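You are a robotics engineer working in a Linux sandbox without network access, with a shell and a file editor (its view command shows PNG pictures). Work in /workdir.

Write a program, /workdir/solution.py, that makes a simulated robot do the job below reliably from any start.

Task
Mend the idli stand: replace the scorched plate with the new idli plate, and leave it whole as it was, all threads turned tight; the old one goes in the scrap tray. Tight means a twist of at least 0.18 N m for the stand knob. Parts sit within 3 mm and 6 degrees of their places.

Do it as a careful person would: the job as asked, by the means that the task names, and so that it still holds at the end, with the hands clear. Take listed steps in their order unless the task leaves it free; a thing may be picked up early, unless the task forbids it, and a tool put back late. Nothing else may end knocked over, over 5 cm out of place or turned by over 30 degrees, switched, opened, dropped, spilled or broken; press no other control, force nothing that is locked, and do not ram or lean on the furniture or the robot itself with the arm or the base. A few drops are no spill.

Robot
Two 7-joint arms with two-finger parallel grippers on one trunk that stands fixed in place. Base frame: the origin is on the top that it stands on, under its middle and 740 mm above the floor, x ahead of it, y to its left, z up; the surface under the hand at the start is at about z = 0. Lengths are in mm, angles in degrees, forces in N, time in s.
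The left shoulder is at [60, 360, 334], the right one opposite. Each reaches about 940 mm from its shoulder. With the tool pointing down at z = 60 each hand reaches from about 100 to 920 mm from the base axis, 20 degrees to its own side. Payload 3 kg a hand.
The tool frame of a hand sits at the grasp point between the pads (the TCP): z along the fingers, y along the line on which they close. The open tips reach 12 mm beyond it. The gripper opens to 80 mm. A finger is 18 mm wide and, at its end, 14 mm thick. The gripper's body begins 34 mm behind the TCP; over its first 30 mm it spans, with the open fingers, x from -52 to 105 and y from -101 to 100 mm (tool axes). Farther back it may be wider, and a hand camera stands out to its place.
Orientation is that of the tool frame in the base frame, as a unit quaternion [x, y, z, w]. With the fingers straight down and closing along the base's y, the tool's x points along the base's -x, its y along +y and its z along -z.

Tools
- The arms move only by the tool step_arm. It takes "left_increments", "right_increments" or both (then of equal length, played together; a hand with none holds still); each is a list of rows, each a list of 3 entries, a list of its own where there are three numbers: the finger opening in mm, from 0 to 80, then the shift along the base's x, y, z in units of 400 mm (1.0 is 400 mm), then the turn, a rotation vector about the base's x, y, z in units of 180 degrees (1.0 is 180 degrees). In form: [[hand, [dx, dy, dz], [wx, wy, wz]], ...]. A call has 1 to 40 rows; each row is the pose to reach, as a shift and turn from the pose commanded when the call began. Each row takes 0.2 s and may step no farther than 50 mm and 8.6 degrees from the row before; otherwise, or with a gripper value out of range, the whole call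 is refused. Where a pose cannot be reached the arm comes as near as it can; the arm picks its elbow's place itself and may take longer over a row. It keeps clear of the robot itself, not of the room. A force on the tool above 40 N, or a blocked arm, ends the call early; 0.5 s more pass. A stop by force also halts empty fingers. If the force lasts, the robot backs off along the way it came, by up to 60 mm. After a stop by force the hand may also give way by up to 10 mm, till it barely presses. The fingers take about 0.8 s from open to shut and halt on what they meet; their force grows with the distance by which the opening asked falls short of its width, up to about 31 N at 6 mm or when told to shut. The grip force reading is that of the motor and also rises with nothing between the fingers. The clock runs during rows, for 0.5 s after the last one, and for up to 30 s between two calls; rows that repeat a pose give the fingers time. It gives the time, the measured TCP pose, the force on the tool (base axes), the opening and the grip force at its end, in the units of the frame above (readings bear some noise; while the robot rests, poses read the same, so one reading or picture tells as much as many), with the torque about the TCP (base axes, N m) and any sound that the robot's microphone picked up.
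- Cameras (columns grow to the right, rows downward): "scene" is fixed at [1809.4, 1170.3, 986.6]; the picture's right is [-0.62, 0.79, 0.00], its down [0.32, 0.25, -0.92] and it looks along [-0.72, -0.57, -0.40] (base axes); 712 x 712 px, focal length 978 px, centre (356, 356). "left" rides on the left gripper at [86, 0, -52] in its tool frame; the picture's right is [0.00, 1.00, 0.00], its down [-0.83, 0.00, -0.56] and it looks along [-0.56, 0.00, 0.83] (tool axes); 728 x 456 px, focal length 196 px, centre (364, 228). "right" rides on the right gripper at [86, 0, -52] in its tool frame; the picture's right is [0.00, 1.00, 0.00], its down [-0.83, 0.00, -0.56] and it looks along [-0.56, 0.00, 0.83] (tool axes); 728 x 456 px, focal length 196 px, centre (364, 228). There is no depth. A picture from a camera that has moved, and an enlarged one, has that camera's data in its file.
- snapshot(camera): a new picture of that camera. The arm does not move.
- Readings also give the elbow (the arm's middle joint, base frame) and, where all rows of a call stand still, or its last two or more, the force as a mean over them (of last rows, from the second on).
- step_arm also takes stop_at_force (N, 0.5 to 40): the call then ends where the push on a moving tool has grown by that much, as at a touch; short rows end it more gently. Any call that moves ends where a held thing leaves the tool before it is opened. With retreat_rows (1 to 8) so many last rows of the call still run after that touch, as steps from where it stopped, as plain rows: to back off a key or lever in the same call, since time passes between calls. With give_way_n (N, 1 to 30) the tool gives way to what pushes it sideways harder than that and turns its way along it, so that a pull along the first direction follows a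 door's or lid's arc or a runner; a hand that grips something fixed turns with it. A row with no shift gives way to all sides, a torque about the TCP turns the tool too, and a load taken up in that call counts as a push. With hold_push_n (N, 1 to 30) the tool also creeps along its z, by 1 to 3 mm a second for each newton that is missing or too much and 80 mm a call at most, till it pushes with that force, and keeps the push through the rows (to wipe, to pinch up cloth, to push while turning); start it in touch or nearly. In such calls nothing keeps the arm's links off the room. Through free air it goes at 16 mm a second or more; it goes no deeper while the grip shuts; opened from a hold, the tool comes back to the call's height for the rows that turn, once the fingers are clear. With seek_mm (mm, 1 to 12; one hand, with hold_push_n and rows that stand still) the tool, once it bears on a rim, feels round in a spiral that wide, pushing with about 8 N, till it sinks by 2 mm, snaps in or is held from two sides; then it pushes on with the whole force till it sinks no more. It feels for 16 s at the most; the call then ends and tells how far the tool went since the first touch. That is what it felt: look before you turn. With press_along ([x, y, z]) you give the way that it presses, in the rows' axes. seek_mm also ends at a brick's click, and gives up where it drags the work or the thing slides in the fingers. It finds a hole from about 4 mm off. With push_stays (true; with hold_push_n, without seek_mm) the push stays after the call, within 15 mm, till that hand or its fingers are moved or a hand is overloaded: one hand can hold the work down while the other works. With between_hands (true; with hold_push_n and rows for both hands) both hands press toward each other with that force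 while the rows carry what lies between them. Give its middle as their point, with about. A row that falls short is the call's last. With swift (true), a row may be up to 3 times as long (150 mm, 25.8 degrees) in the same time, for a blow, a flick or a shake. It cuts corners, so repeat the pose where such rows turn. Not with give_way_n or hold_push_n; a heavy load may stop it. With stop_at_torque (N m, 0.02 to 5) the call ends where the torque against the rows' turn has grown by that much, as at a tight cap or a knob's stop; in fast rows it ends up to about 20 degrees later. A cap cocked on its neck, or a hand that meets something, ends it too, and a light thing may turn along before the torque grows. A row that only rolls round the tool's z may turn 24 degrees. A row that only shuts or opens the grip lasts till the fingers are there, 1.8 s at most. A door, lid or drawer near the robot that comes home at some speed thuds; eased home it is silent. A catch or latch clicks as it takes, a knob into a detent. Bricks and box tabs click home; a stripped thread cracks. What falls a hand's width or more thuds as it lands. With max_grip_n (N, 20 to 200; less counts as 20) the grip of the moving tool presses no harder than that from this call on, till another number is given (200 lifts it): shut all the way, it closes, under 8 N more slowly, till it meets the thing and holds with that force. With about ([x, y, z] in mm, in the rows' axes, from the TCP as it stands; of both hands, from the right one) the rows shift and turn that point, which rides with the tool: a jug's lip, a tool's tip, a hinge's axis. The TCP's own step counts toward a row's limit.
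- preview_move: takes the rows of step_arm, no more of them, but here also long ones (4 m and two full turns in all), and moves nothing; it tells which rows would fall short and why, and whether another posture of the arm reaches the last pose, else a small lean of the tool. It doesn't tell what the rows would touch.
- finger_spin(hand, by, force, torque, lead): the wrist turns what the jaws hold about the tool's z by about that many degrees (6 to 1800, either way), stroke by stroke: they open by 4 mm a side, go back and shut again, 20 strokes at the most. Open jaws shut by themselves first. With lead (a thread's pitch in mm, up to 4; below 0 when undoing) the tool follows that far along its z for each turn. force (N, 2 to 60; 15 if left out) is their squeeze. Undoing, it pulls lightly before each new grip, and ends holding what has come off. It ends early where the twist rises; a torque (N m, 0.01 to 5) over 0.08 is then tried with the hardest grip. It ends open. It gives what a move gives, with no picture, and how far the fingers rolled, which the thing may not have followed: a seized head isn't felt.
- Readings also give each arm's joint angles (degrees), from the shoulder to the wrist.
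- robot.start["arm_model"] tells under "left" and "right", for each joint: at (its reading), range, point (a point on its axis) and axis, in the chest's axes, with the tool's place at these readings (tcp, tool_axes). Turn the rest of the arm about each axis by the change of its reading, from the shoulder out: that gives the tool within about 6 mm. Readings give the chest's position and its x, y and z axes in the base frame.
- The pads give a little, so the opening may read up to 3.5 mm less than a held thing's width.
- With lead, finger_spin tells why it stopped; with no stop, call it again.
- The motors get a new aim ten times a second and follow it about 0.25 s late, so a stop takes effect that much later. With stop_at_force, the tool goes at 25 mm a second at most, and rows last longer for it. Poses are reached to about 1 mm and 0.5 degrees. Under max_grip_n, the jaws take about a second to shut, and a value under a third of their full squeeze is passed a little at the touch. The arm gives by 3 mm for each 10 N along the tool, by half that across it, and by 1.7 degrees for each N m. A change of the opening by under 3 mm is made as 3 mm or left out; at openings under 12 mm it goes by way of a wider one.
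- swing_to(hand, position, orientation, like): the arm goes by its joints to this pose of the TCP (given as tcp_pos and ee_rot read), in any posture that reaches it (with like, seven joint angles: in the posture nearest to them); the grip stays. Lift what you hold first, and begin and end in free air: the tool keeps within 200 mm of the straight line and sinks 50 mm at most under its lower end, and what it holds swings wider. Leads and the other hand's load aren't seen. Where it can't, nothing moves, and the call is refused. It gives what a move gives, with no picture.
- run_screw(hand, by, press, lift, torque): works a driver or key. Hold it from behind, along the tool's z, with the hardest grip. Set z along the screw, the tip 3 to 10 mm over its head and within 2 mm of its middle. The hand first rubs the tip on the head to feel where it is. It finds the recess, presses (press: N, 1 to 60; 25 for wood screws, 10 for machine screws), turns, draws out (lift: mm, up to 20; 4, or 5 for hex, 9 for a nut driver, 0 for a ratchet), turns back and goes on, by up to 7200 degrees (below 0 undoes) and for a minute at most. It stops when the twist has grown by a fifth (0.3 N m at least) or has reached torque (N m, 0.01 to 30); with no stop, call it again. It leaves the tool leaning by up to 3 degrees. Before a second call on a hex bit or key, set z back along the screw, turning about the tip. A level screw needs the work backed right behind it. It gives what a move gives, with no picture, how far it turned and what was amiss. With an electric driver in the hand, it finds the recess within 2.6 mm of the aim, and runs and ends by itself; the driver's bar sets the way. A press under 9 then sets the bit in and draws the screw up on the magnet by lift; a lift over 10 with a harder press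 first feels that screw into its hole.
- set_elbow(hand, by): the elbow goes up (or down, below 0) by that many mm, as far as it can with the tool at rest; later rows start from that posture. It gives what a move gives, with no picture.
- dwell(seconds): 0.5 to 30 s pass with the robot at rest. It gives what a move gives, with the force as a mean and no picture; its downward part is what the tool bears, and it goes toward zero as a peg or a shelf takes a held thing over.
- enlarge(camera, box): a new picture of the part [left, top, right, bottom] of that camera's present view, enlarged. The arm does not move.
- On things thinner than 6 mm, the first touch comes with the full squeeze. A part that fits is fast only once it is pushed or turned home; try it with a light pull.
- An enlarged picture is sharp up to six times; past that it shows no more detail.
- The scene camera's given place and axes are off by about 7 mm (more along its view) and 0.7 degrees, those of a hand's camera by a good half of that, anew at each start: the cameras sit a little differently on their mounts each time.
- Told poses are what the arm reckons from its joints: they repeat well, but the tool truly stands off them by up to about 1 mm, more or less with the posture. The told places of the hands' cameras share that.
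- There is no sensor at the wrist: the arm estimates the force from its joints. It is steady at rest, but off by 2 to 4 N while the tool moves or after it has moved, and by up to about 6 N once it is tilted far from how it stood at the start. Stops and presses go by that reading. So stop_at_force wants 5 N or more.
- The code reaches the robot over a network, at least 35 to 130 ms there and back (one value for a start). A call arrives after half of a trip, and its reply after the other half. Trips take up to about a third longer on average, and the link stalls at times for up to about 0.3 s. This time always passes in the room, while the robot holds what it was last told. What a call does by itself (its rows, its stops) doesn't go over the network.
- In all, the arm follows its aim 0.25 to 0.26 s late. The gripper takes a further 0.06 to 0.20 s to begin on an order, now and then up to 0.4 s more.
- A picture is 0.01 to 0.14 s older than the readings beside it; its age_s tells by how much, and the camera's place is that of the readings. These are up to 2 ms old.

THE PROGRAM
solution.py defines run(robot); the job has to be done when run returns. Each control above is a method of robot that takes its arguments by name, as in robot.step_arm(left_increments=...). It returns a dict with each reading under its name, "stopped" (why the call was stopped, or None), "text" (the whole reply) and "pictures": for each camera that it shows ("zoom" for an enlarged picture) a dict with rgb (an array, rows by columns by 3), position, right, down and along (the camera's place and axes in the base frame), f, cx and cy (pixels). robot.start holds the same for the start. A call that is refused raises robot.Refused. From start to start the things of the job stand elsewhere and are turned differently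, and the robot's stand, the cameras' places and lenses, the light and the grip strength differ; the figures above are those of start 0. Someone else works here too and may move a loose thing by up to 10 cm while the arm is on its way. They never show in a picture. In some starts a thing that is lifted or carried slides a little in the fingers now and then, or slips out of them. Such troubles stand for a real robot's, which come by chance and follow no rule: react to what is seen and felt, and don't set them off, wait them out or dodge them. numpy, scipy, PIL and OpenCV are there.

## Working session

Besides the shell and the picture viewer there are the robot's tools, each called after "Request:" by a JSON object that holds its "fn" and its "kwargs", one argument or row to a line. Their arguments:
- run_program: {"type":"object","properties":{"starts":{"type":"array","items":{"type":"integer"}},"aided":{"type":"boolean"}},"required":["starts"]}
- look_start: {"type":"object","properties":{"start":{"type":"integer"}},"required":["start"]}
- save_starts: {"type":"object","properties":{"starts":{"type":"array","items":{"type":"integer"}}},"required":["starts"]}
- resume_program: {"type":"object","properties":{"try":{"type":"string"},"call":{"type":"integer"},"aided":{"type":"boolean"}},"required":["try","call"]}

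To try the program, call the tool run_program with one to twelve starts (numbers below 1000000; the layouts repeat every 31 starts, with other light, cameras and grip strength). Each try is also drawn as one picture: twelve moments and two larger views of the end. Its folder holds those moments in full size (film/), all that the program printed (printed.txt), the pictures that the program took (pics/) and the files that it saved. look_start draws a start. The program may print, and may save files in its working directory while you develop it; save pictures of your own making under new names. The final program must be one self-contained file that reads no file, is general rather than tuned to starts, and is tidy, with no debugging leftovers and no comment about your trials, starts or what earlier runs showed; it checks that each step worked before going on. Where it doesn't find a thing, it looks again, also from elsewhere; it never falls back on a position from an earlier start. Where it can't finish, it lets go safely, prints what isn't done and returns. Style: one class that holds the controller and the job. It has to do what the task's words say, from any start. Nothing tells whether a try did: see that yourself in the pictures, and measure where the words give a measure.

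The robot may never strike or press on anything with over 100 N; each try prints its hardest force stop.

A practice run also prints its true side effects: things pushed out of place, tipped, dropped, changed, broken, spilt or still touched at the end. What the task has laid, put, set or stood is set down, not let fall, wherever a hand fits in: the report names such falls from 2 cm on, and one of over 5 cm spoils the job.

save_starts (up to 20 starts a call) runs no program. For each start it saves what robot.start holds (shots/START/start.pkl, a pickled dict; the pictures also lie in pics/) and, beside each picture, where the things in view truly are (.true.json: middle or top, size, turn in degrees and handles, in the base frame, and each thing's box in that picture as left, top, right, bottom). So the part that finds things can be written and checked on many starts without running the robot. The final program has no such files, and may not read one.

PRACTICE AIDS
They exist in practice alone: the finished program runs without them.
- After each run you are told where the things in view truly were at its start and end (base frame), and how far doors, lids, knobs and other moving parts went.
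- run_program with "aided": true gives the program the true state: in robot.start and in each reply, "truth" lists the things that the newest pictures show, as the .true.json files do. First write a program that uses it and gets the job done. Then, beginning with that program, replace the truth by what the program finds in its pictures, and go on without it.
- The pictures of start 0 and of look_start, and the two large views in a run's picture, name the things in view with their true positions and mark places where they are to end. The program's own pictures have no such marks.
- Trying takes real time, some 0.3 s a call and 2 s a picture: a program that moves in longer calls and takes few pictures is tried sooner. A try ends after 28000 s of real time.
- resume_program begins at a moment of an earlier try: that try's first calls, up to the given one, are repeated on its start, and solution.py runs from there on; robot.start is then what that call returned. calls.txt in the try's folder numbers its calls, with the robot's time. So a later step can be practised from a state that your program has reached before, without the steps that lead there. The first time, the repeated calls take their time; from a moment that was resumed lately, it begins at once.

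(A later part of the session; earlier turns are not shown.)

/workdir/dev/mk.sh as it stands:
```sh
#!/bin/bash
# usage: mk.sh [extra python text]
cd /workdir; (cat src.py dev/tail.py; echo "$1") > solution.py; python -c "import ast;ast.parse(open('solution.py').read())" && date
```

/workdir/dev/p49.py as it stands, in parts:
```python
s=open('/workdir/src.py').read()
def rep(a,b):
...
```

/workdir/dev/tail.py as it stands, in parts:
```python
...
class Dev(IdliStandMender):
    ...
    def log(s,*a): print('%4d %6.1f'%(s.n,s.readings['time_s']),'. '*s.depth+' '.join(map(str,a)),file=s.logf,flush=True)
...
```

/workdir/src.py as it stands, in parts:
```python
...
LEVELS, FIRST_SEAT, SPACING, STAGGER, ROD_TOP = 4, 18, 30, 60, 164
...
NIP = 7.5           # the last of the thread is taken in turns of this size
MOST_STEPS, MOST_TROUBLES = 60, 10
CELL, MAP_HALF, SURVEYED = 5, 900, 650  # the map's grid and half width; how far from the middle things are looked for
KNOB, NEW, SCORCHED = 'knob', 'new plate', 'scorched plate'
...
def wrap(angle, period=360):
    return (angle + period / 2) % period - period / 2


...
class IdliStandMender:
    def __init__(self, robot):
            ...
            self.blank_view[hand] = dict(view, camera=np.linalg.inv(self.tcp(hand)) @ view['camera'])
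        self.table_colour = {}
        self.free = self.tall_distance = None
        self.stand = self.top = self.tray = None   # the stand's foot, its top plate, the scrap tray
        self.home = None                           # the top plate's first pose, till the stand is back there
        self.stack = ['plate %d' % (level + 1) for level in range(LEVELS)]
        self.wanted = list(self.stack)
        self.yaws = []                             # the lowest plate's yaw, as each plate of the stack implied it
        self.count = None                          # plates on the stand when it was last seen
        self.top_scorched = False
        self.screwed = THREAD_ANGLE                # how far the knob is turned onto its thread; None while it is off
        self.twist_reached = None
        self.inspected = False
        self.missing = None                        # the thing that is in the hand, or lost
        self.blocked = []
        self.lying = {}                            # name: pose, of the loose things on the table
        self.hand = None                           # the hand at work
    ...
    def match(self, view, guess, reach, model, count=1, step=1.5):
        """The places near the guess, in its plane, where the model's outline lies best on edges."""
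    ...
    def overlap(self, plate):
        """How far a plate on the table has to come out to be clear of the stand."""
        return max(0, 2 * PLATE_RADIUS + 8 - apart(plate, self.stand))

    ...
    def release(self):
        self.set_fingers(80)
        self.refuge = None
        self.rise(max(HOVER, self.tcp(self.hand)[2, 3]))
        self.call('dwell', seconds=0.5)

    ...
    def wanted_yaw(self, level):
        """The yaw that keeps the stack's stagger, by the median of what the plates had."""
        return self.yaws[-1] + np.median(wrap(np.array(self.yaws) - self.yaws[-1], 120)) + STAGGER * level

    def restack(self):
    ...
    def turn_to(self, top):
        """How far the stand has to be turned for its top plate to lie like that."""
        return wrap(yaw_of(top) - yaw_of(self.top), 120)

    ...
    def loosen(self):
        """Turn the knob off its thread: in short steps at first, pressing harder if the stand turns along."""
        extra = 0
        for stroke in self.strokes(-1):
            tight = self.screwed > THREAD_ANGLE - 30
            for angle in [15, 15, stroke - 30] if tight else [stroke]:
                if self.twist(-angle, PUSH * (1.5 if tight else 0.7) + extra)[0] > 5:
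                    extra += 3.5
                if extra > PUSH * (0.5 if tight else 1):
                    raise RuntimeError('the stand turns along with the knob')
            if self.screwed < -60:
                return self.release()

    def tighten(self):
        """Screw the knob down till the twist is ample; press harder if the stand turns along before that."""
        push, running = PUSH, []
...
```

```bash
cd /workdir; cat runs/048_start207/log.txt | cut -c1-160; for r in 201 202 203 205 206 210 212; do echo $r $(grep 'calibrate' runs/047_start$r/log.txt | tail -1 | grep -o '<.*>') ; done
```

```text
 764 1104.6 HOME <359.2 294.1 108.1 y-27.6 t0.2>
 764 1104.6 > put_back
 770 1116.9 . set_out r -> (<367.4 298.1 167.0 y-135.0 t180.0>,<367.4 298.1 167.0 y-110.9 t180.0>) [  63   38    2   80   -2   62 -183]
 773 1119.6 . see_stand r -> 4 <366.9 297.9 108.0 y-51.7 t0.4> False q0.70
 783 1129.5 . see_stand r -> 4 <366.8 297.8 108.2 y-51.7 t0.1> False q0.63
 787 1134.2 . see_stand r -> 4 <360.3 293.6 108.7 y-27.8 t0.5> False q0.63
 791 1138.1 > inspect
 796 1143.9 . see_stand r -> 4 <361.7 293.7 108.2 y-27.7 t0.4> False q0.82
 800 1150.1 . see_lying r scorched plate 110 -> <306.7 4.6 4.1 y25.6 t0.4> q0.75
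201 <333.4 160.7 108.0 y-39.2 t0.7>
202 <329.7 85.6 107.9 y13.1 t0.1>
203 <387.5 273.8 108.0 y-2.4 t1.9>
205 <178.2 145.3 108.1 y8.0 t0.9>
206 <321.5 145.5 108.3 y38.1 t0.3>
210 <362.1 208.1 108.4 y41.1 t0.3>
212 <158.6 163.8 108.1 y-53.0 t0.1>
```

```bash
cd /workdir; cp src.py solution.py; grep -n -i -E 'trial|start [0-9]|debug|todo|truth|open\(|pickle' solution.py; python -c "import ast;ast.parse(open('solution.py').read())"; wc -l solution.py
```

```text
1576 solution.py
```

Request:
{"fn": "run_program", "kwargs": {
  "starts": [213,214,215,216,217,218,219,220,221,222,223,224],
  "aided": false
}}

```text
start 213: the program ran to its end; ended at 1123 s after 758 calls; force stops 0; side effects: none; picture: runs/049_start213/film.png
truly, at the start (base frame, mm): idli stand foot middle [225.0, 187.0, 82.0], turned -98.0 degrees; idli plate middle [315.0, 406.0, 21.0], turned -75.0 degrees; idli plate middle [225.0, 187.0, 69.0], turned -38.0 degrees; idli plate middle [225.0, 187.0, 99.0], turned -98.0 degrees; idli plate middle [226.0, 187.0, 129.0], turned -38.0 degrees; stand knob middle [225.0, 187.0, 163.0], turned -98.0 degrees; scorched plate middle [225.0, 187.0, 39.0], turned -98.0 degrees; idli stand leaflet middle [632.0, 131.0, 133.0], turned -103.0 degrees
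truly, at the end (base frame, mm): idli stand foot middle [226.0, 188.0, 82.0], turned -97.0 degrees; idli plate middle [225.0, 188.0, 39.0], turned -97.0 degrees; idli plate middle [226.0, 188.0, 69.0], turned -37.0 degrees; idli plate middle [226.0, 188.0, 99.0], turned -97.0 degrees; idli plate middle [225.0, 187.0, 129.0], turned -38.0 degrees; stand knob middle [226.0, 188.0, 163.0], turned -63.0 degrees; scorched plate middle [268.0, -117.0, 25.0], turned -95.0 degrees; scrap top [268.0, -116.0, 4.0], turned -95.0 degrees
Done: the stand is mended, its knob tightened with about 0.57 N m.

start 214: the program ran to its end; ended at 1214 s after 850 calls; force stops 0; side effects: none; picture: runs/049_start214/film.png
truly, at the start (base frame, mm): idli stand foot middle [312.0, 192.0, 82.0], turned -65.0 degrees; idli plate middle [268.0, 308.0, 28.0], turned -106.0 degrees; idli plate middle [311.0, 192.0, 69.0], turned -5.0 degrees; idli plate middle [311.0, 192.0, 99.0], turned -65.0 degrees; idli plate middle [311.0, 192.0, 129.0], turned -5.0 degrees; stand knob middle [312.0, 192.0, 163.0], turned -65.0 degrees; scorched plate middle [311.0, 192.0, 39.0], turned -65.0 degrees; scrap top [311.0, -195.0, 4.0], turned -79.0 degrees; idli stand leaflet middle [540.0, 167.0, 133.0], turned -94.0 degrees; scrap tray middle [311.0, -195.0, 14.0], turned -79.0 degrees
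truly, at the end (base frame, mm): idli stand foot middle [313.0, 193.0, 82.0], turned -58.0 degrees; idli plate middle [312.0, 193.0, 39.0], turned -64.0 degrees; idli plate middle [313.0, 192.0, 69.0], turned -4.0 degrees; idli plate middle [313.0, 192.0, 99.0], turned -64.0 degrees; idli plate middle [312.0, 193.0, 129.0], turned -5.0 degrees; stand knob middle [313.0, 193.0, 163.0], turned -5.0 degrees; scorched plate middle [312.0, -194.0, 25.0], turned -135.0 degrees; scrap top [312.0, -195.0, 4.0], turned -79.0 degrees
restack: the left hand stopped in row 6 (left hand): the held thing left the tool; the commanded pose is now the measured one
restack: the left hand stopped in row 7 (left hand): the held thing left the tool; the commanded pose is now the measured one
Done: the stand is mended, its knob tightened with about 0.34 N m.

start 215: the program ran to its end; ended at 1192 s after 797 calls; force stops 0; side effects: none; picture: runs/049_start215/film.png
truly, at the start (base frame, mm): idli stand foot middle [249.0, 239.0, 82.0], turned -38.0 degrees; idli plate middle [226.0, 408.0, 21.0], turned -71.0 degrees; idli plate middle [250.0, 240.0, 69.0], turned 22.0 degrees; idli plate middle [249.0, 240.0, 99.0], turned -38.0 degrees; idli plate middle [250.0, 240.0, 129.0], turned 22.0 degrees; stand knob middle [249.0, 239.0, 163.0], turned -38.0 degrees; scorched plate middle [249.0, 239.0, 39.0], turned -38.0 degrees; idli stand leaflet middle [607.0, 179.0, 133.0], turned -86.0 degrees
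truly, at the end (base frame, mm): idli stand foot middle [249.0, 239.0, 82.0], turned -37.0 degrees; idli plate middle [249.0, 239.0, 39.0], turned -158.0 degrees; idli plate middle [249.0, 239.0, 69.0], turned 23.0 degrees; idli plate middle [249.0, 239.0, 99.0], turned -38.0 degrees; idli plate middle [249.0, 239.0, 129.0], turned 22.0 degrees; stand knob middle [249.0, 239.0, 163.0], turned 19.0 degrees; scorched plate middle [256.0, -83.0, 25.0], turned -31.0 degrees; scrap top [255.0, -83.0, 4.0], turned -62.0 degrees
Done: the stand is mended, its knob tightened with about 0.45 N m.

start 216: the program ran to its end; ended at 1142 s after 769 calls; force stops 0; side effects: none; picture: runs/049_start216/film.png
truly, at the start (base frame, mm): idli plate middle [220.0, 276.0, 21.0], turned -87.0 degrees; idli plate middle [64.0, 170.0, 69.0], turned -79.0 degrees; idli plate middle [64.0, 171.0, 99.0], turned -139.0 degrees; idli plate middle [64.0, 170.0, 129.0], turned -79.0 degrees; stand knob middle [64.0, 171.0, 163.0], turned -139.0 degrees; scorched plate middle [64.0, 171.0, 39.0], turned -139.0 degrees; scrap top [260.0, -240.0, 4.0], turned -80.0 degrees; idli stand leaflet middle [599.0, 10.0, 133.0], turned -96.0 degrees
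truly, at the end (base frame, mm): idli stand foot middle [65.0, 172.0, 82.0], turned -138.0 degrees; idli plate middle [65.0, 171.0, 39.0], turned -139.0 degrees; idli plate middle [65.0, 171.0, 69.0], turned -78.0 degrees; idli plate middle [65.0, 171.0, 99.0], turned -139.0 degrees; idli plate middle [65.0, 171.0, 129.0], turned -79.0 degrees; stand knob middle [65.0, 172.0, 163.0], turned -151.0 degrees; scorched plate middle [260.0, -241.0, 25.0], turned -61.0 degrees; scrap top [260.0, -240.0, 4.0], turned -80.0 degrees
Done: the stand is mended, its knob tightened with about 0.37 N m.

start 217: the program ran to its end; ended at 1127 s after 764 calls; force stops 0; side effects: none; picture: runs/049_start217/film.png
truly, at the start (base frame, mm): idli stand foot middle [372.0, -166.0, 82.0], turned 34.0 degrees; idli plate middle [221.0, -155.0, 21.0], turned 91.0 degrees; idli plate middle [372.0, -165.0, 69.0], turned 94.0 degrees; idli plate middle [371.0, -165.0, 99.0], turned 34.0 degrees; idli plate middle [371.0, -165.0, 129.0], turned 94.0 degrees; stand knob middle [372.0, -166.0, 163.0], turned 34.0 degrees; scorched plate middle [372.0, -166.0, 39.0], turned 34.0 degrees
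truly, at the end (base frame, mm): idli stand foot middle [372.0, -165.0, 82.0], turned 38.0 degrees; idli plate middle [371.0, -164.0, 39.0], turned 36.0 degrees; idli plate middle [371.0, -165.0, 69.0], turned 95.0 degrees; idli plate middle [371.0, -165.0, 99.0], turned 35.0 degrees; idli plate middle [371.0, -165.0, 129.0], turned 95.0 degrees; stand knob middle [372.0, -165.0, 163.0], turned 73.0 degrees; scorched plate middle [196.0, 125.0, 25.0], turned 44.0 degrees; scrap top [196.0, 125.0, 4.0], turned 11.0 degrees
Done: the stand is mended, its knob tightened with about 0.45 N m.

start 218: the program ran to its end; ended at 1102 s after 758 calls; force stops 0; side effects: none; picture: runs/049_start218/film.png
truly, at the start (base frame, mm): idli stand foot middle [258.0, 187.0, 82.0], turned -145.0 degrees; idli plate middle [358.0, 203.0, 21.0], turned -153.0 degrees; idli plate middle [259.0, 187.0, 69.0], turned -75.0 degrees; idli plate middle [259.0, 187.0, 99.0], turned -134.0 degrees; idli plate middle [259.0, 187.0, 129.0], turned -73.0 degrees; stand knob middle [258.0, 187.0, 163.0], turned -125.0 degrees; scorched plate middle [258.0, 187.0, 39.0], turned -127.0 degrees; scrap top [237.0, -123.0, 4.0], turned -54.0 degrees; idli stand leaflet middle [651.0, 0.0, 133.0], turned -99.0 degrees; scrap tray middle [237.0, -123.0, 14.0], turned -54.0 degrees
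truly, at the end (base frame, mm): idli stand foot middle [260.0, 189.0, 82.0], turned -142.0 degrees; idli plate middle [259.0, 189.0, 39.0], turned -133.0 degrees; idli plate middle [260.0, 188.0, 69.0], turned -73.0 degrees; idli plate middle [259.0, 189.0, 99.0], turned -134.0 degrees; idli plate middle [259.0, 189.0, 129.0], turned -74.0 degrees; stand knob middle [260.0, 189.0, 163.0], turned -85.0 degrees; scorched plate middle [238.0, -123.0, 25.0], turned -123.0 degrees; scrap top [237.0, -123.0, 4.0], turned -54.0 degrees
Done: the stand is mended, its knob tightened with about 0.46 N m.

start 219: the program ran to its end; ended at 1140 s after 751 calls; force stops 0; side effects: none; picture: runs/049_start219/film.png
truly, at the start (base frame, mm): idli stand foot middle [322.0, -223.0, 82.0], turned 70.0 degrees; idli plate middle [260.0, -318.0, 24.0], turned 115.0 degrees; idli plate middle [321.0, -223.0, 69.0], turned 130.0 degrees; idli plate middle [322.0, -223.0, 99.0], turned 70.0 degrees; idli plate middle [322.0, -222.0, 129.0], turned 130.0 degrees; stand knob middle [322.0, -223.0, 163.0], turned 70.0 degrees; scorched plate middle [321.0, -223.0, 39.0], turned 69.0 degrees; scrap top [188.0, 70.0, 4.0], turned 88.0 degrees
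truly, at the end (base frame, mm): idli stand foot middle [321.0, -225.0, 82.0], turned 75.0 degrees; idli plate middle [321.0, -224.0, 39.0], turned 70.0 degrees; idli plate middle [320.0, -224.0, 69.0], turned 130.0 degrees; idli plate middle [321.0, -224.0, 99.0], turned 70.0 degrees; idli plate middle [321.0, -224.0, 129.0], turned 129.0 degrees; stand knob middle [321.0, -225.0, 163.0], turned 113.0 degrees; scorched plate middle [188.0, 71.0, 25.0], turned 41.0 degrees; scrap top [188.0, 70.0, 4.0], turned 88.0 degrees
Done: the stand is mended, its knob tightened with about 0.49 N m.

start 220: the program ran to its end; ended at 1113 s after 759 calls; force stops 0; side effects: none; picture: runs/049_start220/film.png
truly, at the start (base frame, mm): idli stand foot middle [369.0, 232.0, 82.0], turned -36.0 degrees; idli plate middle [245.0, 368.0, 21.0], turned -78.0 degrees; idli plate middle [369.0, 232.0, 69.0], turned 24.0 degrees; idli plate middle [368.0, 232.0, 99.0], turned -36.0 degrees; idli plate middle [369.0, 232.0, 129.0], turned 24.0 degrees; stand knob middle [369.0, 232.0, 163.0], turned -36.0 degrees; scorched plate middle [369.0, 232.0, 39.0], turned -36.0 degrees; scrap top [270.0, -13.0, 4.0], turned -89.0 degrees; idli stand leaflet middle [660.0, 242.0, 133.0], turned -85.0 degrees
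truly, at the end (base frame, mm): idli stand foot middle [370.0, 234.0, 82.0], turned -35.0 degrees; idli plate middle [369.0, 234.0, 39.0], turned -35.0 degrees; idli plate middle [370.0, 234.0, 69.0], turned 24.0 degrees; idli plate middle [369.0, 234.0, 99.0], turned -36.0 degrees; idli plate middle [369.0, 233.0, 129.0], turned 24.0 degrees; stand knob middle [370.0, 234.0, 163.0], turned 5.0 degrees; scorched plate middle [271.0, -13.0, 25.0], turned -24.0 degrees; scrap top [270.0, -13.0, 4.0], turned -89.0 degrees
Done: the stand is mended, its knob tightened with about 0.43 N m.

start 221: the program ran to its end; ended at 1148 s after 779 calls; force stops 0; side effects: none; picture: runs/049_start221/film.png
truly, at the start (base frame, mm): idli stand foot middle [132.0, -186.0, 82.0], turned -96.0 degrees; idli plate middle [252.0, -2.0, 21.0], turned -107.0 degrees; idli plate middle [132.0, -186.0, 69.0], turned -36.0 degrees; idli plate middle [132.0, -185.0, 99.0], turned -96.0 degrees; idli plate middle [133.0, -186.0, 129.0], turned -35.0 degrees; stand knob middle [132.0, -186.0, 163.0], turned -96.0 degrees; scorched plate middle [132.0, -186.0, 39.0], turned -96.0 degrees; scrap top [311.0, -437.0, 4.0], turned -119.0 degrees; idli stand leaflet middle [648.0, -247.0, 133.0], turned -83.0 degrees; scrap tray middle [311.0, -437.0, 14.0], turned -119.0 degrees
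truly, at the end (base frame, mm): idli stand foot middle [133.0, -187.0, 82.0], turned -95.0 degrees; idli plate middle [133.0, -186.0, 39.0], turned -95.0 degrees; idli plate middle [133.0, -186.0, 69.0], turned 85.0 degrees; idli plate middle [133.0, -186.0, 99.0], turned -95.0 degrees; idli plate middle [133.0, -186.0, 129.0], turned -36.0 degrees; stand knob middle [133.0, -187.0, 163.0], turned -49.0 degrees; scorched plate middle [311.0, -436.0, 25.0], turned -113.0 degrees; scrap top [311.0, -437.0, 4.0], turned -119.0 degrees
Done: the stand is mended, its knob tightened with about 0.43 N m.

start 222: the program ran to its end; ended at 1140 s after 763 calls; force stops 0; side effects: none; picture: runs/049_start222/film.png
truly, at the start (base frame, mm): idli stand foot middle [236.0, 135.0, 82.0], turned -109.0 degrees; idli plate middle [337.0, 285.0, 21.0], turned -91.0 degrees; idli plate middle [237.0, 135.0, 69.0], turned -50.0 degrees; idli plate middle [237.0, 135.0, 99.0], turned -109.0 degrees; idli plate middle [237.0, 135.0, 129.0], turned -49.0 degrees; stand knob middle [236.0, 135.0, 163.0], turned -109.0 degrees; scorched plate middle [236.0, 135.0, 39.0], turned -109.0 degrees; idli stand leaflet middle [649.0, 159.0, 133.0], turned -97.0 degrees
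truly, at the end (base frame, mm): idli stand foot middle [236.0, 135.0, 82.0], turned -108.0 degrees; idli plate middle [236.0, 135.0, 39.0], turned -109.0 degrees; idli plate middle [236.0, 135.0, 69.0], turned -49.0 degrees; idli plate middle [237.0, 134.0, 99.0], turned -109.0 degrees; idli plate middle [237.0, 135.0, 129.0], turned -49.0 degrees; stand knob middle [236.0, 135.0, 163.0], turned -63.0 degrees; scorched plate middle [274.0, -130.0, 25.0], turned -106.0 degrees; scrap top [273.0, -131.0, 4.0], turned -82.0 degrees
restack: the plate 3 is not where it was
Done: the stand is mended, its knob tightened with about 0.39 N m.

start 223: the program ran to its end; ended at 1256 s after 842 calls; force stops 0; side effects: none; picture: runs/049_start223/film.png
truly, at the start (base frame, mm): idli plate middle [265.0, 414.0, 21.0], turned -88.0 degrees; idli plate middle [157.0, 178.0, 69.0], turned -72.0 degrees; idli plate middle [157.0, 178.0, 99.0], turned -131.0 degrees; idli plate middle [157.0, 178.0, 129.0], turned -71.0 degrees; stand knob middle [157.0, 178.0, 163.0], turned -132.0 degrees; scorched plate middle [157.0, 178.0, 39.0], turned -132.0 degrees; scrap top [288.0, -79.0, 4.0], turned -101.0 degrees; idli stand leaflet middle [605.0, 23.0, 133.0], turned -80.0 degrees; scrap tray middle [288.0, -79.0, 14.0], turned -101.0 degrees
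truly, at the end (base frame, mm): idli stand foot middle [159.0, 179.0, 82.0], turned -130.0 degrees; idli plate middle [158.0, 179.0, 39.0], turned -130.0 degrees; idli plate middle [158.0, 180.0, 69.0], turned 169.0 degrees; idli plate middle [158.0, 179.0, 99.0], turned -131.0 degrees; idli plate middle [158.0, 180.0, 129.0], turned -72.0 degrees; stand knob middle [159.0, 179.0, 163.0], turned -114.0 degrees; scorched plate middle [290.0, -80.0, 25.0], turned -123.0 degrees; scrap top [288.0, -79.0, 4.0], turned -101.0 degrees
restack: the plate 2 is not where it was
restack: the left hand stopped in row 8 (left hand): the held thing left the tool; the commanded pose is now the measured one
Done: the stand is mended, its knob tightened with about 0.42 N m.

start 224: the program ran to its end; ended at 1164 s after 744 calls; force stops 0; side effects: none; picture: runs/049_start224/film.png
truly, at the start (base frame, mm): idli stand foot middle [214.0, 120.0, 82.0], turned -112.0 degrees; idli plate middle [257.0, 241.0, 23.0], turned -68.0 degrees; idli plate middle [215.0, 120.0, 69.0], turned -52.0 degrees; idli plate middle [215.0, 120.0, 99.0], turned -112.0 degrees; idli plate middle [215.0, 120.0, 129.0], turned -52.0 degrees; stand knob middle [214.0, 120.0, 163.0], turned -112.0 degrees; scorched plate middle [215.0, 120.0, 39.0], turned -113.0 degrees; scrap top [242.0, -149.0, 4.0], turned -100.0 degrees; idli stand leaflet middle [619.0, -65.0, 133.0], turned -85.0 degrees
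truly, at the end (base frame, mm): idli stand foot middle [217.0, 121.0, 82.0], turned -105.0 degrees; idli plate middle [216.0, 121.0, 39.0], turned -112.0 degrees; idli plate middle [216.0, 121.0, 69.0], turned -52.0 degrees; idli plate middle [216.0, 121.0, 99.0], turned -112.0 degrees; idli plate middle [216.0, 122.0, 129.0], turned -53.0 degrees; stand knob middle [217.0, 121.0, 163.0], turned -39.0 degrees; scorched plate middle [242.0, -149.0, 25.0], turned -115.0 degrees; scrap top [242.0, -149.0, 4.0], turned -100.0 degrees
Done: the stand is mended, its knob tightened with about 0.40 N m.
```

```bash
cd /workdir; cp src.py dev/src_v10.py; dev/mk.sh "def HOOK(d):
    d.survey(); d.truth()
    call=d.call; n=[0]
    def c(control,**k):
        r=call(control,**k)
        if control=='step_arm' and d.tcp(d.hand)[2,3]<200:
            T=d.robot.snapshot(camera=d.hand)['truth']
            d.log('push',k.get('hold_push_n'),'w',r[d.hand+'_gripper_width'],'yaw %.0f'%yaw_of(d.tcp(d.hand)),'Mz',r[d.hand+'_moment'][2],' '.join('%s:%s'%(t['name'][-4:],t['yaw']) for t in T if 'scrap' not in t['name'] and 'leaf' not in t['name']).replace('.0',''))
            n[0]+=1
            if n[0]>22: raise RuntimeError('end')
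        return r
    d.call=c
    d.attempt(d.loosen)"
```

```text
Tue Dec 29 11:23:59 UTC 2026
```

Request:
{"fn": "run_program", "kwargs": {
  "starts": [224,214,203],
  "aided": true
}}

```text
start 224: the program ran to its end; ended at 198 s after 139 calls; force stops 0; side effects: none; picture: runs/050_start224/film.png
truly, at the start (base frame, mm): idli stand foot middle [214.0, 120.0, 82.0], turned -112.0 degrees; idli plate middle [257.0, 241.0, 23.0], turned -68.0 degrees; idli plate middle [215.0, 120.0, 69.0], turned -52.0 degrees; idli plate middle [215.0, 120.0, 99.0], turned -112.0 degrees; idli plate middle [215.0, 120.0, 129.0], turned -52.0 degrees; stand knob middle [214.0, 120.0, 163.0], turned -112.0 degrees; scorched plate middle [215.0, 120.0, 39.0], turned -113.0 degrees; scrap top [242.0, -149.0, 4.0], turned -100.0 degrees; idli stand leaflet middle [619.0, -65.0, 133.0], turned -85.0 degrees
truly, at the end (base frame, mm): idli stand foot middle [216.0, 121.0, 82.0], turned -110.0 degrees; idli plate middle [257.0, 243.0, 23.0], turned -67.0 degrees; idli plate middle [217.0, 121.0, 69.0], turned -53.0 degrees; idli plate middle [216.0, 121.0, 99.0], turned -113.0 degrees; idli plate middle [216.0, 121.0, 129.0], turned -53.0 degrees; stand knob middle [216.0, 121.0, 164.0], turned -22.0 degrees; scorched plate middle [216.0, 120.0, 39.0], turned -113.0 degrees; scrap top [242.0, -149.0, 4.0], turned -100.0 degrees; scrap tray middle [242.0, -149.0, 14.0], turned -100.0 degrees; idli stand leaflet middle [619.0, -65.0, 133.0], turned -85.0 degrees
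loosen: end

start 214: the program ran to its end; ended at 191 s after 139 calls; force stops 0; side effects: none; picture: runs/050_start214/film.png
truly, at the start (base frame, mm): idli stand foot middle [312.0, 192.0, 82.0], turned -65.0 degrees; idli plate middle [268.0, 308.0, 28.0], turned -106.0 degrees; idli plate middle [311.0, 192.0, 69.0], turned -5.0 degrees; idli plate middle [311.0, 192.0, 99.0], turned -65.0 degrees; idli plate middle [311.0, 192.0, 129.0], turned -5.0 degrees; stand knob middle [312.0, 192.0, 163.0], turned -65.0 degrees; scorched plate middle [311.0, 192.0, 39.0], turned -65.0 degrees; scrap top [311.0, -195.0, 4.0], turned -79.0 degrees; idli stand leaflet middle [540.0, 167.0, 133.0], turned -94.0 degrees; scrap tray middle [311.0, -195.0, 14.0], turned -79.0 degrees
truly, at the end (base frame, mm): idli stand foot middle [312.0, 194.0, 82.0], turned -63.0 degrees; idli plate middle [264.0, 309.0, 22.0], turned -106.0 degrees; idli plate middle [312.0, 193.0, 70.0], turned -4.0 degrees; idli plate middle [312.0, 193.0, 100.0], turned -63.0 degrees; idli plate middle [312.0, 193.0, 130.0], turned -3.0 degrees; stand knob middle [312.0, 194.0, 164.0], turned 26.0 degrees; scorched plate middle [312.0, 194.0, 40.0], turned -64.0 degrees; scrap top [311.0, -195.0, 4.0], turned -79.0 degrees; idli stand leaflet middle [540.0, 167.0, 133.0], turned -94.0 degrees; scrap tray middle [311.0, -195.0, 14.0], turned -79.0 degrees
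loosen: end

start 203: the program ran to its end; ended at 186 s after 137 calls; force stops 0; side effects: is knob is still touched; picture: runs/050_start203/film.png
truly, at the start (base frame, mm): idli stand foot middle [387.0, 274.0, 84.0], turned -87.0 degrees; idli plate middle [382.0, 403.0, 24.0], turned -110.0 degrees; idli plate middle [387.0, 275.0, 70.0], turned -48.0 degrees; idli plate middle [387.0, 274.0, 100.0], turned -93.0 degrees; idli plate middle [387.0, 273.0, 130.0], turned -33.0 degrees; stand knob middle [386.0, 272.0, 164.0], turned -84.0 degrees; scorched plate middle [387.0, 275.0, 40.0], turned -87.0 degrees; scrap top [319.0, -102.0, 4.0], turned -67.0 degrees; idli stand leaflet middle [641.0, 249.0, 133.0], turned -91.0 degrees; scrap tray middle [319.0, -102.0, 14.0], turned -67.0 degrees
truly, at the end (base frame, mm): idli stand foot middle [388.0, 275.0, 82.0], turned -86.0 degrees; idli plate middle [380.0, 406.0, 24.0], turned -108.0 degrees; idli plate middle [388.0, 275.0, 70.0], turned -45.0 degrees; idli plate middle [387.0, 275.0, 100.0], turned -90.0 degrees; idli plate middle [388.0, 275.0, 130.0], turned -30.0 degrees; stand knob middle [388.0, 275.0, 164.0], turned -144.0 degrees; scorched plate middle [388.0, 275.0, 39.0], turned -84.0 degrees; scrap top [319.0, -102.0, 4.0], turned -67.0 degrees; idli stand leaflet middle [641.0, 249.0, 133.0], turned -91.0 degrees; scrap tray middle [319.0, -102.0, 14.0], turned -67.0 degrees
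loosen: end
```

```bash
cd /workdir; cp src.py solution.py; for r in 224 214 203; do echo == $r; grep -E 'push|TRUTH' runs/050_start$r/log.txt | grep -v '!' | cut -c13-150 | sed -n '2,22p'; done
```

```text
== 224
TRUTH stand foot [214, 120, 82] y-112 t0 | idli plate [257, 241, 23] y-68 t4 | idli plate [215, 120, 69] y-52 t0 | idli plate [215, 120, 9
. push None w 48.1 yaw -180 Mz 0.03 foot:-112 late:-68 late:-52 late:-112 late:-52 knob:-112 late:-113
. push None w 48.1 yaw 180 Mz 0.02 foot:-112 late:-68 late:-52 late:-112 late:-52 knob:-112 late:-113
. push None w 48.1 yaw 180 Mz 0.02 foot:-112 late:-68 late:-52 late:-112 late:-52 knob:-112 late:-113
. push None w 48.1 yaw -180 Mz 0.11 foot:-112 late:-68 late:-52 late:-112 late:-52 knob:-112 late:-113
. push None w 48.1 yaw -180 Mz 0.13 foot:-112 late:-68 late:-52 late:-112 late:-52 knob:-112 late:-113
. push None w 48.1 yaw 105 Mz -0.05 foot:-112 late:-68 late:-52 late:-112 late:-52 knob:-112 late:-113
. push None w 48.1 yaw 105 Mz -0.02 foot:-112 late:-68 late:-52 late:-112 late:-52 knob:-112 late:-113
. push None w 28.7 yaw 105 Mz -0.06 foot:-112 late:-68 late:-52 late:-112 late:-52 knob:-112 late:-112
. push 22.5 w 28.7 yaw 120 Mz -0.11 foot:-111 late:-68 late:-52 late:-112 late:-52 knob:-97 late:-112
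. push 22.5 w 28.7 yaw 135 Mz -0.06 foot:-111 late:-68 late:-52 late:-112 late:-52 knob:-81 late:-112
. push 22.5 w 28.7 yaw -105 Mz -0.07 foot:-110 late:-67 late:-52 late:-112 late:-52 knob:39 late:-112
. push None w 47.7 yaw -105 Mz -0.02 foot:-110 late:-67 late:-52 late:-112 late:-52 knob:39 late:-112
. push None w 47.7 yaw 105 Mz -0.02 foot:-110 late:-67 late:-52 late:-112 late:-52 knob:39 late:-112
. push None w 47.7 yaw 105 Mz -0.16 foot:-110 late:-67 late:-52 late:-112 late:-52 knob:39 late:-112
. push None w 29.3 yaw 105 Mz -0.02 foot:-110 late:-67 late:-52 late:-112 late:-52 knob:39 late:-112
. push 10.5 w 29.3 yaw -105 Mz -0.1 foot:-110 late:-67 late:-52 late:-112 late:-52 knob:-172 late:-113
. push None w 48.3 yaw -105 Mz -0.14 foot:-110 late:-67 late:-52 late:-112 late:-52 knob:-172 late:-113
. push None w 48.3 yaw 105 Mz -0.02 foot:-110 late:-67 late:-52 late:-112 late:-52 knob:-172 late:-113
. push None w 48.3 yaw 105 Mz -0.07 foot:-110 late:-67 late:-52 late:-112 late:-52 knob:-172 late:-113
. push None w 29.8 yaw 105 Mz -0.04 foot:-110 late:-67 late:-52 late:-112 late:-52 knob:-172 late:-113
== 214
TRUTH stand foot [312, 192, 82] y-65 t0 | idli plate [268, 308, 28] y-106 t12 | idli plate [311, 192, 69] y-5 t0 | idli plate [311, 192, 9
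. push None w 47.9 yaw 60 Mz 0.06 foot:-65 late:-106 late:-5 late:-65 late:-5 knob:-65 late:-65
. push None w 47.9 yaw 60 Mz -0.08 foot:-65 late:-106 late:-5 late:-65 late:-5 knob:-65 late:-65
. push None w 47.9 yaw 60 Mz -0.07 foot:-65 late:-106 late:-5 late:-65 late:-5 knob:-65 late:-65
. push None w 47.9 yaw 60 Mz 0.07 foot:-65 late:-106 late:-5 late:-65 late:-5 knob:-65 late:-65
. push None w 47.9 yaw 60 Mz 0.07 foot:-65 late:-106 late:-5 late:-65 late:-5 knob:-65 late:-65
. push None w 47.9 yaw -15 Mz -0.08 foot:-65 late:-106 late:-5 late:-65 late:-5 knob:-65 late:-65
. push None w 47.9 yaw -15 Mz -0.06 foot:-65 late:-106 late:-5 late:-65 late:-5 knob:-65 late:-65
. push None w 29.2 yaw -14 Mz -0.04 foot:-65 late:-106 late:-5 late:-65 late:-5 knob:-65 late:-65
. push 22.5 w 29.9 yaw 0 Mz -0.12 foot:-64 late:-106 late:-4 late:-64 late:-4 knob:-50 late:-64
. push 22.5 w 29.9 yaw 15 Mz -0.05 foot:-64 late:-106 late:-4 late:-64 late:-4 knob:-36 late:-64
. push 22.5 w 29.9 yaw 135 Mz -0.13 foot:-64 late:-106 late:-3 late:-63 late:-3 knob:85 late:-63
. push None w 47.9 yaw 135 Mz -0.21 foot:-64 late:-106 late:-3 late:-63 late:-3 knob:85 late:-63
. push None w 47.9 yaw -15 Mz -0.09 foot:-64 late:-106 late:-3 late:-63 late:-3 knob:85 late:-63
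. push None w 47.9 yaw -14 Mz -0.09 foot:-64 late:-106 late:-3 late:-63 late:-3 knob:85 late:-63
. push None w 29.6 yaw -14 Mz -0.12 foot:-63 late:-106 late:-3 late:-63 late:-3 knob:85 late:-63
. push 10.5 w 29.6 yaw 135 Mz -0.09 foot:-63 late:-106 late:-3 late:-63 late:-3 knob:-125 late:-63
. push None w 47.6 yaw 135 Mz -0.14 foot:-63 late:-106 late:-3 late:-63 late:-3 knob:-125 late:-64
. push None w 47.6 yaw -15 Mz -0.12 foot:-63 late:-106 late:-3 late:-63 late:-3 knob:-125 late:-64
. push None w 47.6 yaw -15 Mz -0.21 foot:-63 late:-106 late:-3 late:-63 late:-3 knob:-125 late:-64
. push None w 28.9 yaw -15 Mz -0.14 foot:-63 late:-106 late:-3 late:-63 late:-3 knob:-125 late:-63
== 203
TRUTH stand foot [387, 274, 84] y-87 t1 | idli plate [382, 403, 24] y-110 t3 | idli plate [387, 275, 70] y-48 t2 | idli plate [387, 274, 1
. push None w 48.1 yaw 105 Mz -0.08 foot:-87 late:-110 late:-48 late:-93 late:-33 knob:-84 late:-87
. push None w 48.1 yaw 105 Mz -0.11 foot:-87 late:-110 late:-48 late:-93 late:-33 knob:-84 late:-87
. push None w 48.1 yaw 106 Mz -0.08 foot:-87 late:-110 late:-48 late:-93 late:-33 knob:-84 late:-87
. push None w 48.1 yaw 105 Mz -0.02 foot:-87 late:-110 late:-48 late:-93 late:-33 knob:-84 late:-87
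. push None w 48.1 yaw 105 Mz -0.02 foot:-87 late:-110 late:-48 late:-93 late:-33 knob:-84 late:-87
. push None w 48.1 yaw 30 Mz -0.19 foot:-87 late:-110 late:-48 late:-93 late:-33 knob:-84 late:-87
. push None w 48.1 yaw 30 Mz -0.01 foot:-87 late:-110 late:-48 late:-93 late:-33 knob:-84 late:-87
. push None w 28.9 yaw 30 Mz -0.03 foot:-87 late:-110 late:-48 late:-93 late:-32 knob:-84 late:-87
. push 22.5 w 29.3 yaw 45 Mz -0.15 foot:-88 late:-111 late:-48 late:-93 late:-33 knob:-69 late:-87
. push 22.5 w 29.3 yaw 60 Mz -0.12 foot:-88 late:-111 late:-48 late:-93 late:-33 knob:-54 late:-87
. push 22.5 w 29.1 yaw 180 Mz -0.08 foot:-86 late:-109 late:-46 late:-91 late:-31 knob:68 late:-85
. push None w 47.9 yaw -180 Mz -0.17 foot:-86 late:-109 late:-45 late:-90 late:-30 knob:68 late:-85
. push None w 47.9 yaw 29 Mz -0.09 foot:-86 late:-109 late:-45 late:-90 late:-30 knob:68 late:-85
. push None w 47.9 yaw 31 Mz -0.06 foot:-86 late:-109 late:-45 late:-90 late:-30 knob:68 late:-85
. push None w 28.7 yaw 31 Mz -0.07 foot:-86 late:-109 late:-46 late:-91 late:-31 knob:67 late:-85
. push None w 28.7 yaw 31 Mz -0.14 foot:-86 late:-109 late:-45 late:-90 late:-30 knob:67 late:-85
. push None w 28.7 yaw 31 Mz -0.12 foot:-86 late:-109 late:-46 late:-91 late:-30 knob:67 late:-85
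. push None w 28.7 yaw 30 Mz -0.23 foot:-87 late:-108 late:-46 late:-91 late:-31 knob:67 late:-85
. push 10.5 w 28.7 yaw -180 Mz -0.21 foot:-86 late:-108 late:-45 late:-90 late:-30 knob:-144 late:-84
. push None w 47.5 yaw -180 Mz -0.2 foot:-86 late:-108 late:-45 late:-90 late:-30 knob:-144 late:-84
```

```bash
cd /workdir; ls dev/*.png /tmp/*leaf* 2>/dev/null | head; cat shots/0/pics/*scene*.true.json 2>/dev/null | head -c 1500; ls shots/0 shots/0/pics
```

```text
{"time_s": 0.0, "things": [{"name": "idli stand foot", "centre": [372.0, -166.0, 82.0], "size": [122.0, 122.0, 164.0], "yaw": 34.0, "tilt": 0, "foot_top_z": [0.0, 164.0], "box": [248, 388, 303, 406]}, {"name": "idli plate", "centre": [221.0, -155.0, 21.0], "size": [157.0, 157.0, 42.0], "yaw": 91.0, "tilt": 0, "foot_top_z": [0.0, 42.0], "handles": [[221.0, -155.0, 32.0]], "box": [303, 350, 357, 382]}, {"name": "idli plate", "centre": [372.0, -165.0, 69.0], "size": [157.0, 157.0, 42.0], "yaw": 94.0, "tilt": 0, "foot_top_z": [48.0, 90.0], "handles": [[372.0, -165.0, 80.0]], "box": [239, 356, 312, 384]}, {"name": "idli plate", "centre": [371.0, -165.0, 99.0], "size": [157.0, 157.0, 42.0], "yaw": 34.0, "tilt": 0, "foot_top_z": [78.0, 120.0], "handles": [[371.0, -165.0, 110.0]], "box": [238, 344, 312, 372]}, {"name": "idli plate", "centre": [371.0, -165.0, 129.0], "size": [157.0, 157.0, 42.0], "yaw": 94.0, "tilt": 0, "foot_top_z": [108.0, 150.0], "handles": [[371.0, -165.0, 140.0]], "box": [238, 326, 312, 359]}, {"name": "stand knob", "centre": [372.0, -166.0, 163.0], "size": [30.0, 29.0, 26.0], "yaw": 34.0, "tilt": 0, "foot_top_z": [150.0, 176.0], "box": [267, 318, 280, 333]}, {"name": "scorched plate", "centre": [372.0, -166.0, 39.0], "size": [157.0, 157.0, 42.0], "yaw": 34.0, "tilt": 0, "foot_top_z": [18.0, 60.0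], "handles": [[372.0, -166.0, 50.0]], "box": [239, 369, 312, 397]}, {"name": "scrap", "top": [196.0, 125.0, 4.0], "size": [204.0, 204.0], "yaw": 11.0}]}shots/0:
pics
start.pkl

shots/0/pics:
000_left.json
000_left.png
000_left.true.json
000_right.json
000_right.png
000_right.true.json
000_scene.json
000_scene.png
000_scene.true.json
```

View /workdir/start0/pics/000_scene.png

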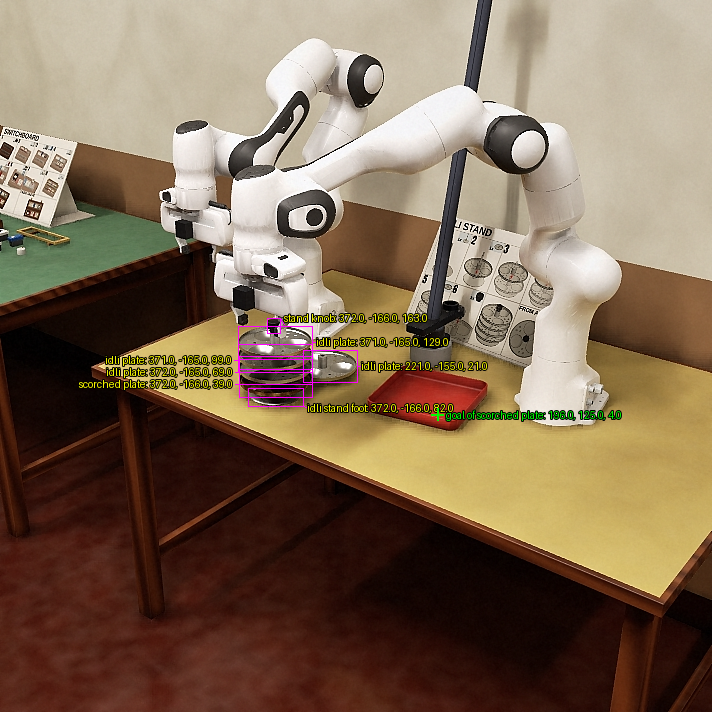

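```bash
cd /workdir; python - <<'E'
import glob,re,numpy as np
w=lambda a:(a+60)%120-60
rows=[]
for f in sorted(glob.glob('runs/0[34]*/log.txt')):
    if int(f.split('/')[1][:3])<37: continue
    L=open(f).read().split('\n'); S=[]; step=None
    for l in L:
        g=re.match(r'.{12}> (\w+)',l)
        if g: step=g[1]
        if 'TRUTH' in l:
            P=[(m[1],float(m[2]),float(m[3]),float(m[4]),float(m[5])) for m in re.finditer(r'(\w+ plate|foot) \[(\S+), (\S+), (\S+)\] y(\S+)',l)]
            S.append((step,P))
    def get(P):
        ft=[p for p in P if p[0]=='foot']; top=[p for p in P if p[0]!='foot' and p[3]>120]
        return (ft[0][4],top[0][4]-60) if ft and top else None
    a=[get(P) for s,P in S if s=='survey']; b=[get(P) for s,P in S if s=='loosen']; c=[get(P) for s,P in S if s=='tighten']
    if not(a and b and c and a[0] and b[-1] and c[-1]): continue
    P=S[0][1]; ft=[p for p in P if p[0]=='foot'][0]; new=[p for p in P if p[0]=='idli plate' and p[3]<35]
    d=np.hypot(new[0][1]-ft[1],new[0][2]-ft[2]) if new else 999
    n=int(f.split('/')[1].split('start')[1])
    rows.append((int(d),n%31,n,w(a[0][0]-a[0][1]),w(b[-1][0]-a[0][0]),w(b[-1][1]-a[0][1]),w(b[-1][0]-b[-1][1]),w(c[-1][0]-c[-1][1])))
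print('dist layout start off0 footcreep stackcreep off1 offend')
for r in sorted(rows):
    if r[0]<160: print(*[int(x) for x in r])
print([ (int(r[4]),int(r[7])) for r in sorted(rows) if r[0]>=160])
E
```

```text
dist layout start off0 footcreep stackcreep off1 offend
101 1 94 -12 8 5 -9 -6
101 1 125 -12 9 4 -7 -6
101 15 108 0 8 9 -1 0
101 15 139 0 9 11 -2 0
113 2 95 0 5 1 4 6
113 2 126 0 2 -1 3 5
123 28 152 0 3 -1 4 5
124 28 90 0 1 -1 2 5
124 28 121 0 3 -2 5 10
128 7 100 0 2 -3 5 5
128 7 131 0 3 -3 6 7
129 17 110 5 8 7 6 9
129 17 141 6 12 10 8 9
140 20 113 0 10 11 -1 0
140 20 144 0 11 12 -1 1
148 22 115 0 6 6 0 1
151 0 93 0 9 9 0 1
151 0 124 0 2 3 -1 1
155 23 116 0 7 7 0 1
158 18 111 0 4 4 0 1
[(3, 10), (0, -33), (1, -33), (8, 0), (10, 0), (14, 1), (1, 1), (2, 2), (10, 2), (4, -5), (10, 0), (9, 0), (6, -1), (17, 1), (5, 2), (4, 1), (12, 1), (5, 1), (1, 0), (7, 1), (7, 1)]
```

```bash
cd /workdir; python - <<'E'
import glob,re,numpy as np
w=lambda a:int((a+60)%120-60)
for f in sorted(glob.glob('runs/0[34]*/log.txt')):
    if int(f.split('/')[1][:3])<37: continue
    L=open(f).read().split('\n'); S=[]; step=None
    for l in L:
        g=re.match(r'.{12}> (\w+)',l)
        if g: step=g[1]
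        if 'TRUTH' in l:
            P=[(m[1],float(m[2]),float(m[3]),float(m[4]),float(m[5])) for m in re.finditer(r'(\w+ plate|foot) \[(\S+), (\S+), (\S+)\] y(\S+)',l)]
            ft=[p for p in P if p[0]=='foot']
            if ft:
                on=sorted((p for p in P if p[0]!='foot' and p[3]>30 and np.hypot(p[1]-ft[0][1],p[2]-ft[0][2])<10),key=lambda p:p[3])
                S.append((step[:5],int(ft[0][1]),int(ft[0][2]),int(ft[0][4]),[w(ft[0][4]-p[4]+2*(p[3]-39)) for p in on][-1:]))
    if len(S)>10 and S[-1][4] and abs(S[-1][4][0])>4 and int(f.split('/')[1].split('start')[1])%31 not in (1,2,28,7,17): print(f.split('/')[1],' '.join('%s %d,%d,%d%s'%s for s in S))
E
```

```text
044_start106 surve 321,104,-65[-34] shift 321,103,-65[-34] loose 321,102,-65[-35] take_ 322,102,-65[-35] unsta 321,102,-65[-35] unsta 321,102,-65[-24] unsta 321,101,-65[-33] unsta 320,101,-65[] resta 321,101,-65[-34] resta 320,101,-65[-34] resta 320,101,-65[-34] resta 320,101,-65[-34] recov 320,101,-65[-34] put_k 318,100,-64[-34] tight 320,100,-71[-33] inspe 320,100,-71[-33]
045_start101 surve 359,176,21[-6] loose 359,178,25[-7] take_ 359,178,25[-7] unsta 359,179,25[-7] unsta 361,180,25[-6] unsta 361,180,25[-13] unsta 362,181,25[] resta 361,180,25[-6] resta 361,181,25[-7] resta 361,181,25[-7] resta 361,181,25[-7] put_k 361,184,47[-7] tight 361,186,40[-5] inspe 361,186,40[-5]
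045_start114 surve 358,295,-111[7] loose 358,296,-108[6] take_ 358,296,-108[6] unsta 360,293,-107[7] unsta 361,293,-107[8] unsta 361,293,-107[16] unsta 361,293,-107[] resta 362,293,-107[7] recov 362,293,-107[7] resta 363,294,-107[8] resta 363,294,-107[8] resta 365,295,-107[8] put_k 365,294,-107[7] tight 368,293,-128[10] inspe 368,293,-128[10]
046_start137 surve 321,104,-65[-34] recov 321,104,-65[-34] loose 320,104,-64[-35] take_ 320,104,-64[-35] unsta 320,104,-64[-35] unsta 320,104,-64[-23] unsta 320,104,-64[-33] unsta 321,103,-64[] resta 321,102,-64[-34] resta 321,102,-64[-34] recov 321,102,-64[-34] resta 322,102,-64[-34] resta 322,102,-64[-34] put_k 322,102,-64[-34] tight 321,103,-80[-33] inspe 321,103,-80[-33]
```

```bash
cd /workdir; cat > dev/p50.py <<'E'
s=open('/workdir/src.py').read()
def rep(a,b):
    global s
    assert s.count(a)==1,(s.count(a),a)
    s=s.replace(a,b)
rep('''MOST_STEPS, MOST''','''CREEP = 5           # the round foot creeps about so far with the knob that is run off
MOST_STEPS, MOST''')
rep('''        self.count = None                          # plates''','''        self.lag = 0                               # how far the foot has turned without its plates
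        self.count = None                          # plates''')
rep('''        return self.yaws[-1] + np.median(wrap(np.array(self.yaws) - self.yaws[-1], 120)) + STAGGER * level
''','''        return self.yaws[-1] + np.median(wrap(np.array(self.yaws) - self.yaws[-1], 120)) + self.lag + STAGGER * level
''')
rep('''            if self.screwed < -60:
                return self.release()
''','''            if self.screwed < -60:
                held_back = self.overlap(self.lying[NEW]) > 30 and self.turn_to(self.home) > -CREEP / 2
                self.lag = CREEP if held_back else 0  # a plate wedged under the stack keeps it from following
                return self.release()
''')
open('/workdir/src.py','w').write(s)
E
python dev/p50.py; grep -n "self.lying\[NEW\]\|self.home" src.py; cp src.py solution.py; python -c "import ast;ast.parse(open('solution.py').read())"
```

```text
186:        self.home = None                           # the top plate's first pose, till the stand is back there
903:        self.home = self.top
904:        self.lying[NEW] = self.search_plate(views)
1314:        home, self.home = self.home, None
1349:                held_back = self.overlap(self.lying[NEW]) > 30 and self.turn_to(self.home) > -CREEP / 2
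1482:        if self.home is None or apart(self.stand, self.home) > 30:
1484:        return apart(self.stand, self.home) > 2 or abs(self.turn_to(self.home)) > 4
```

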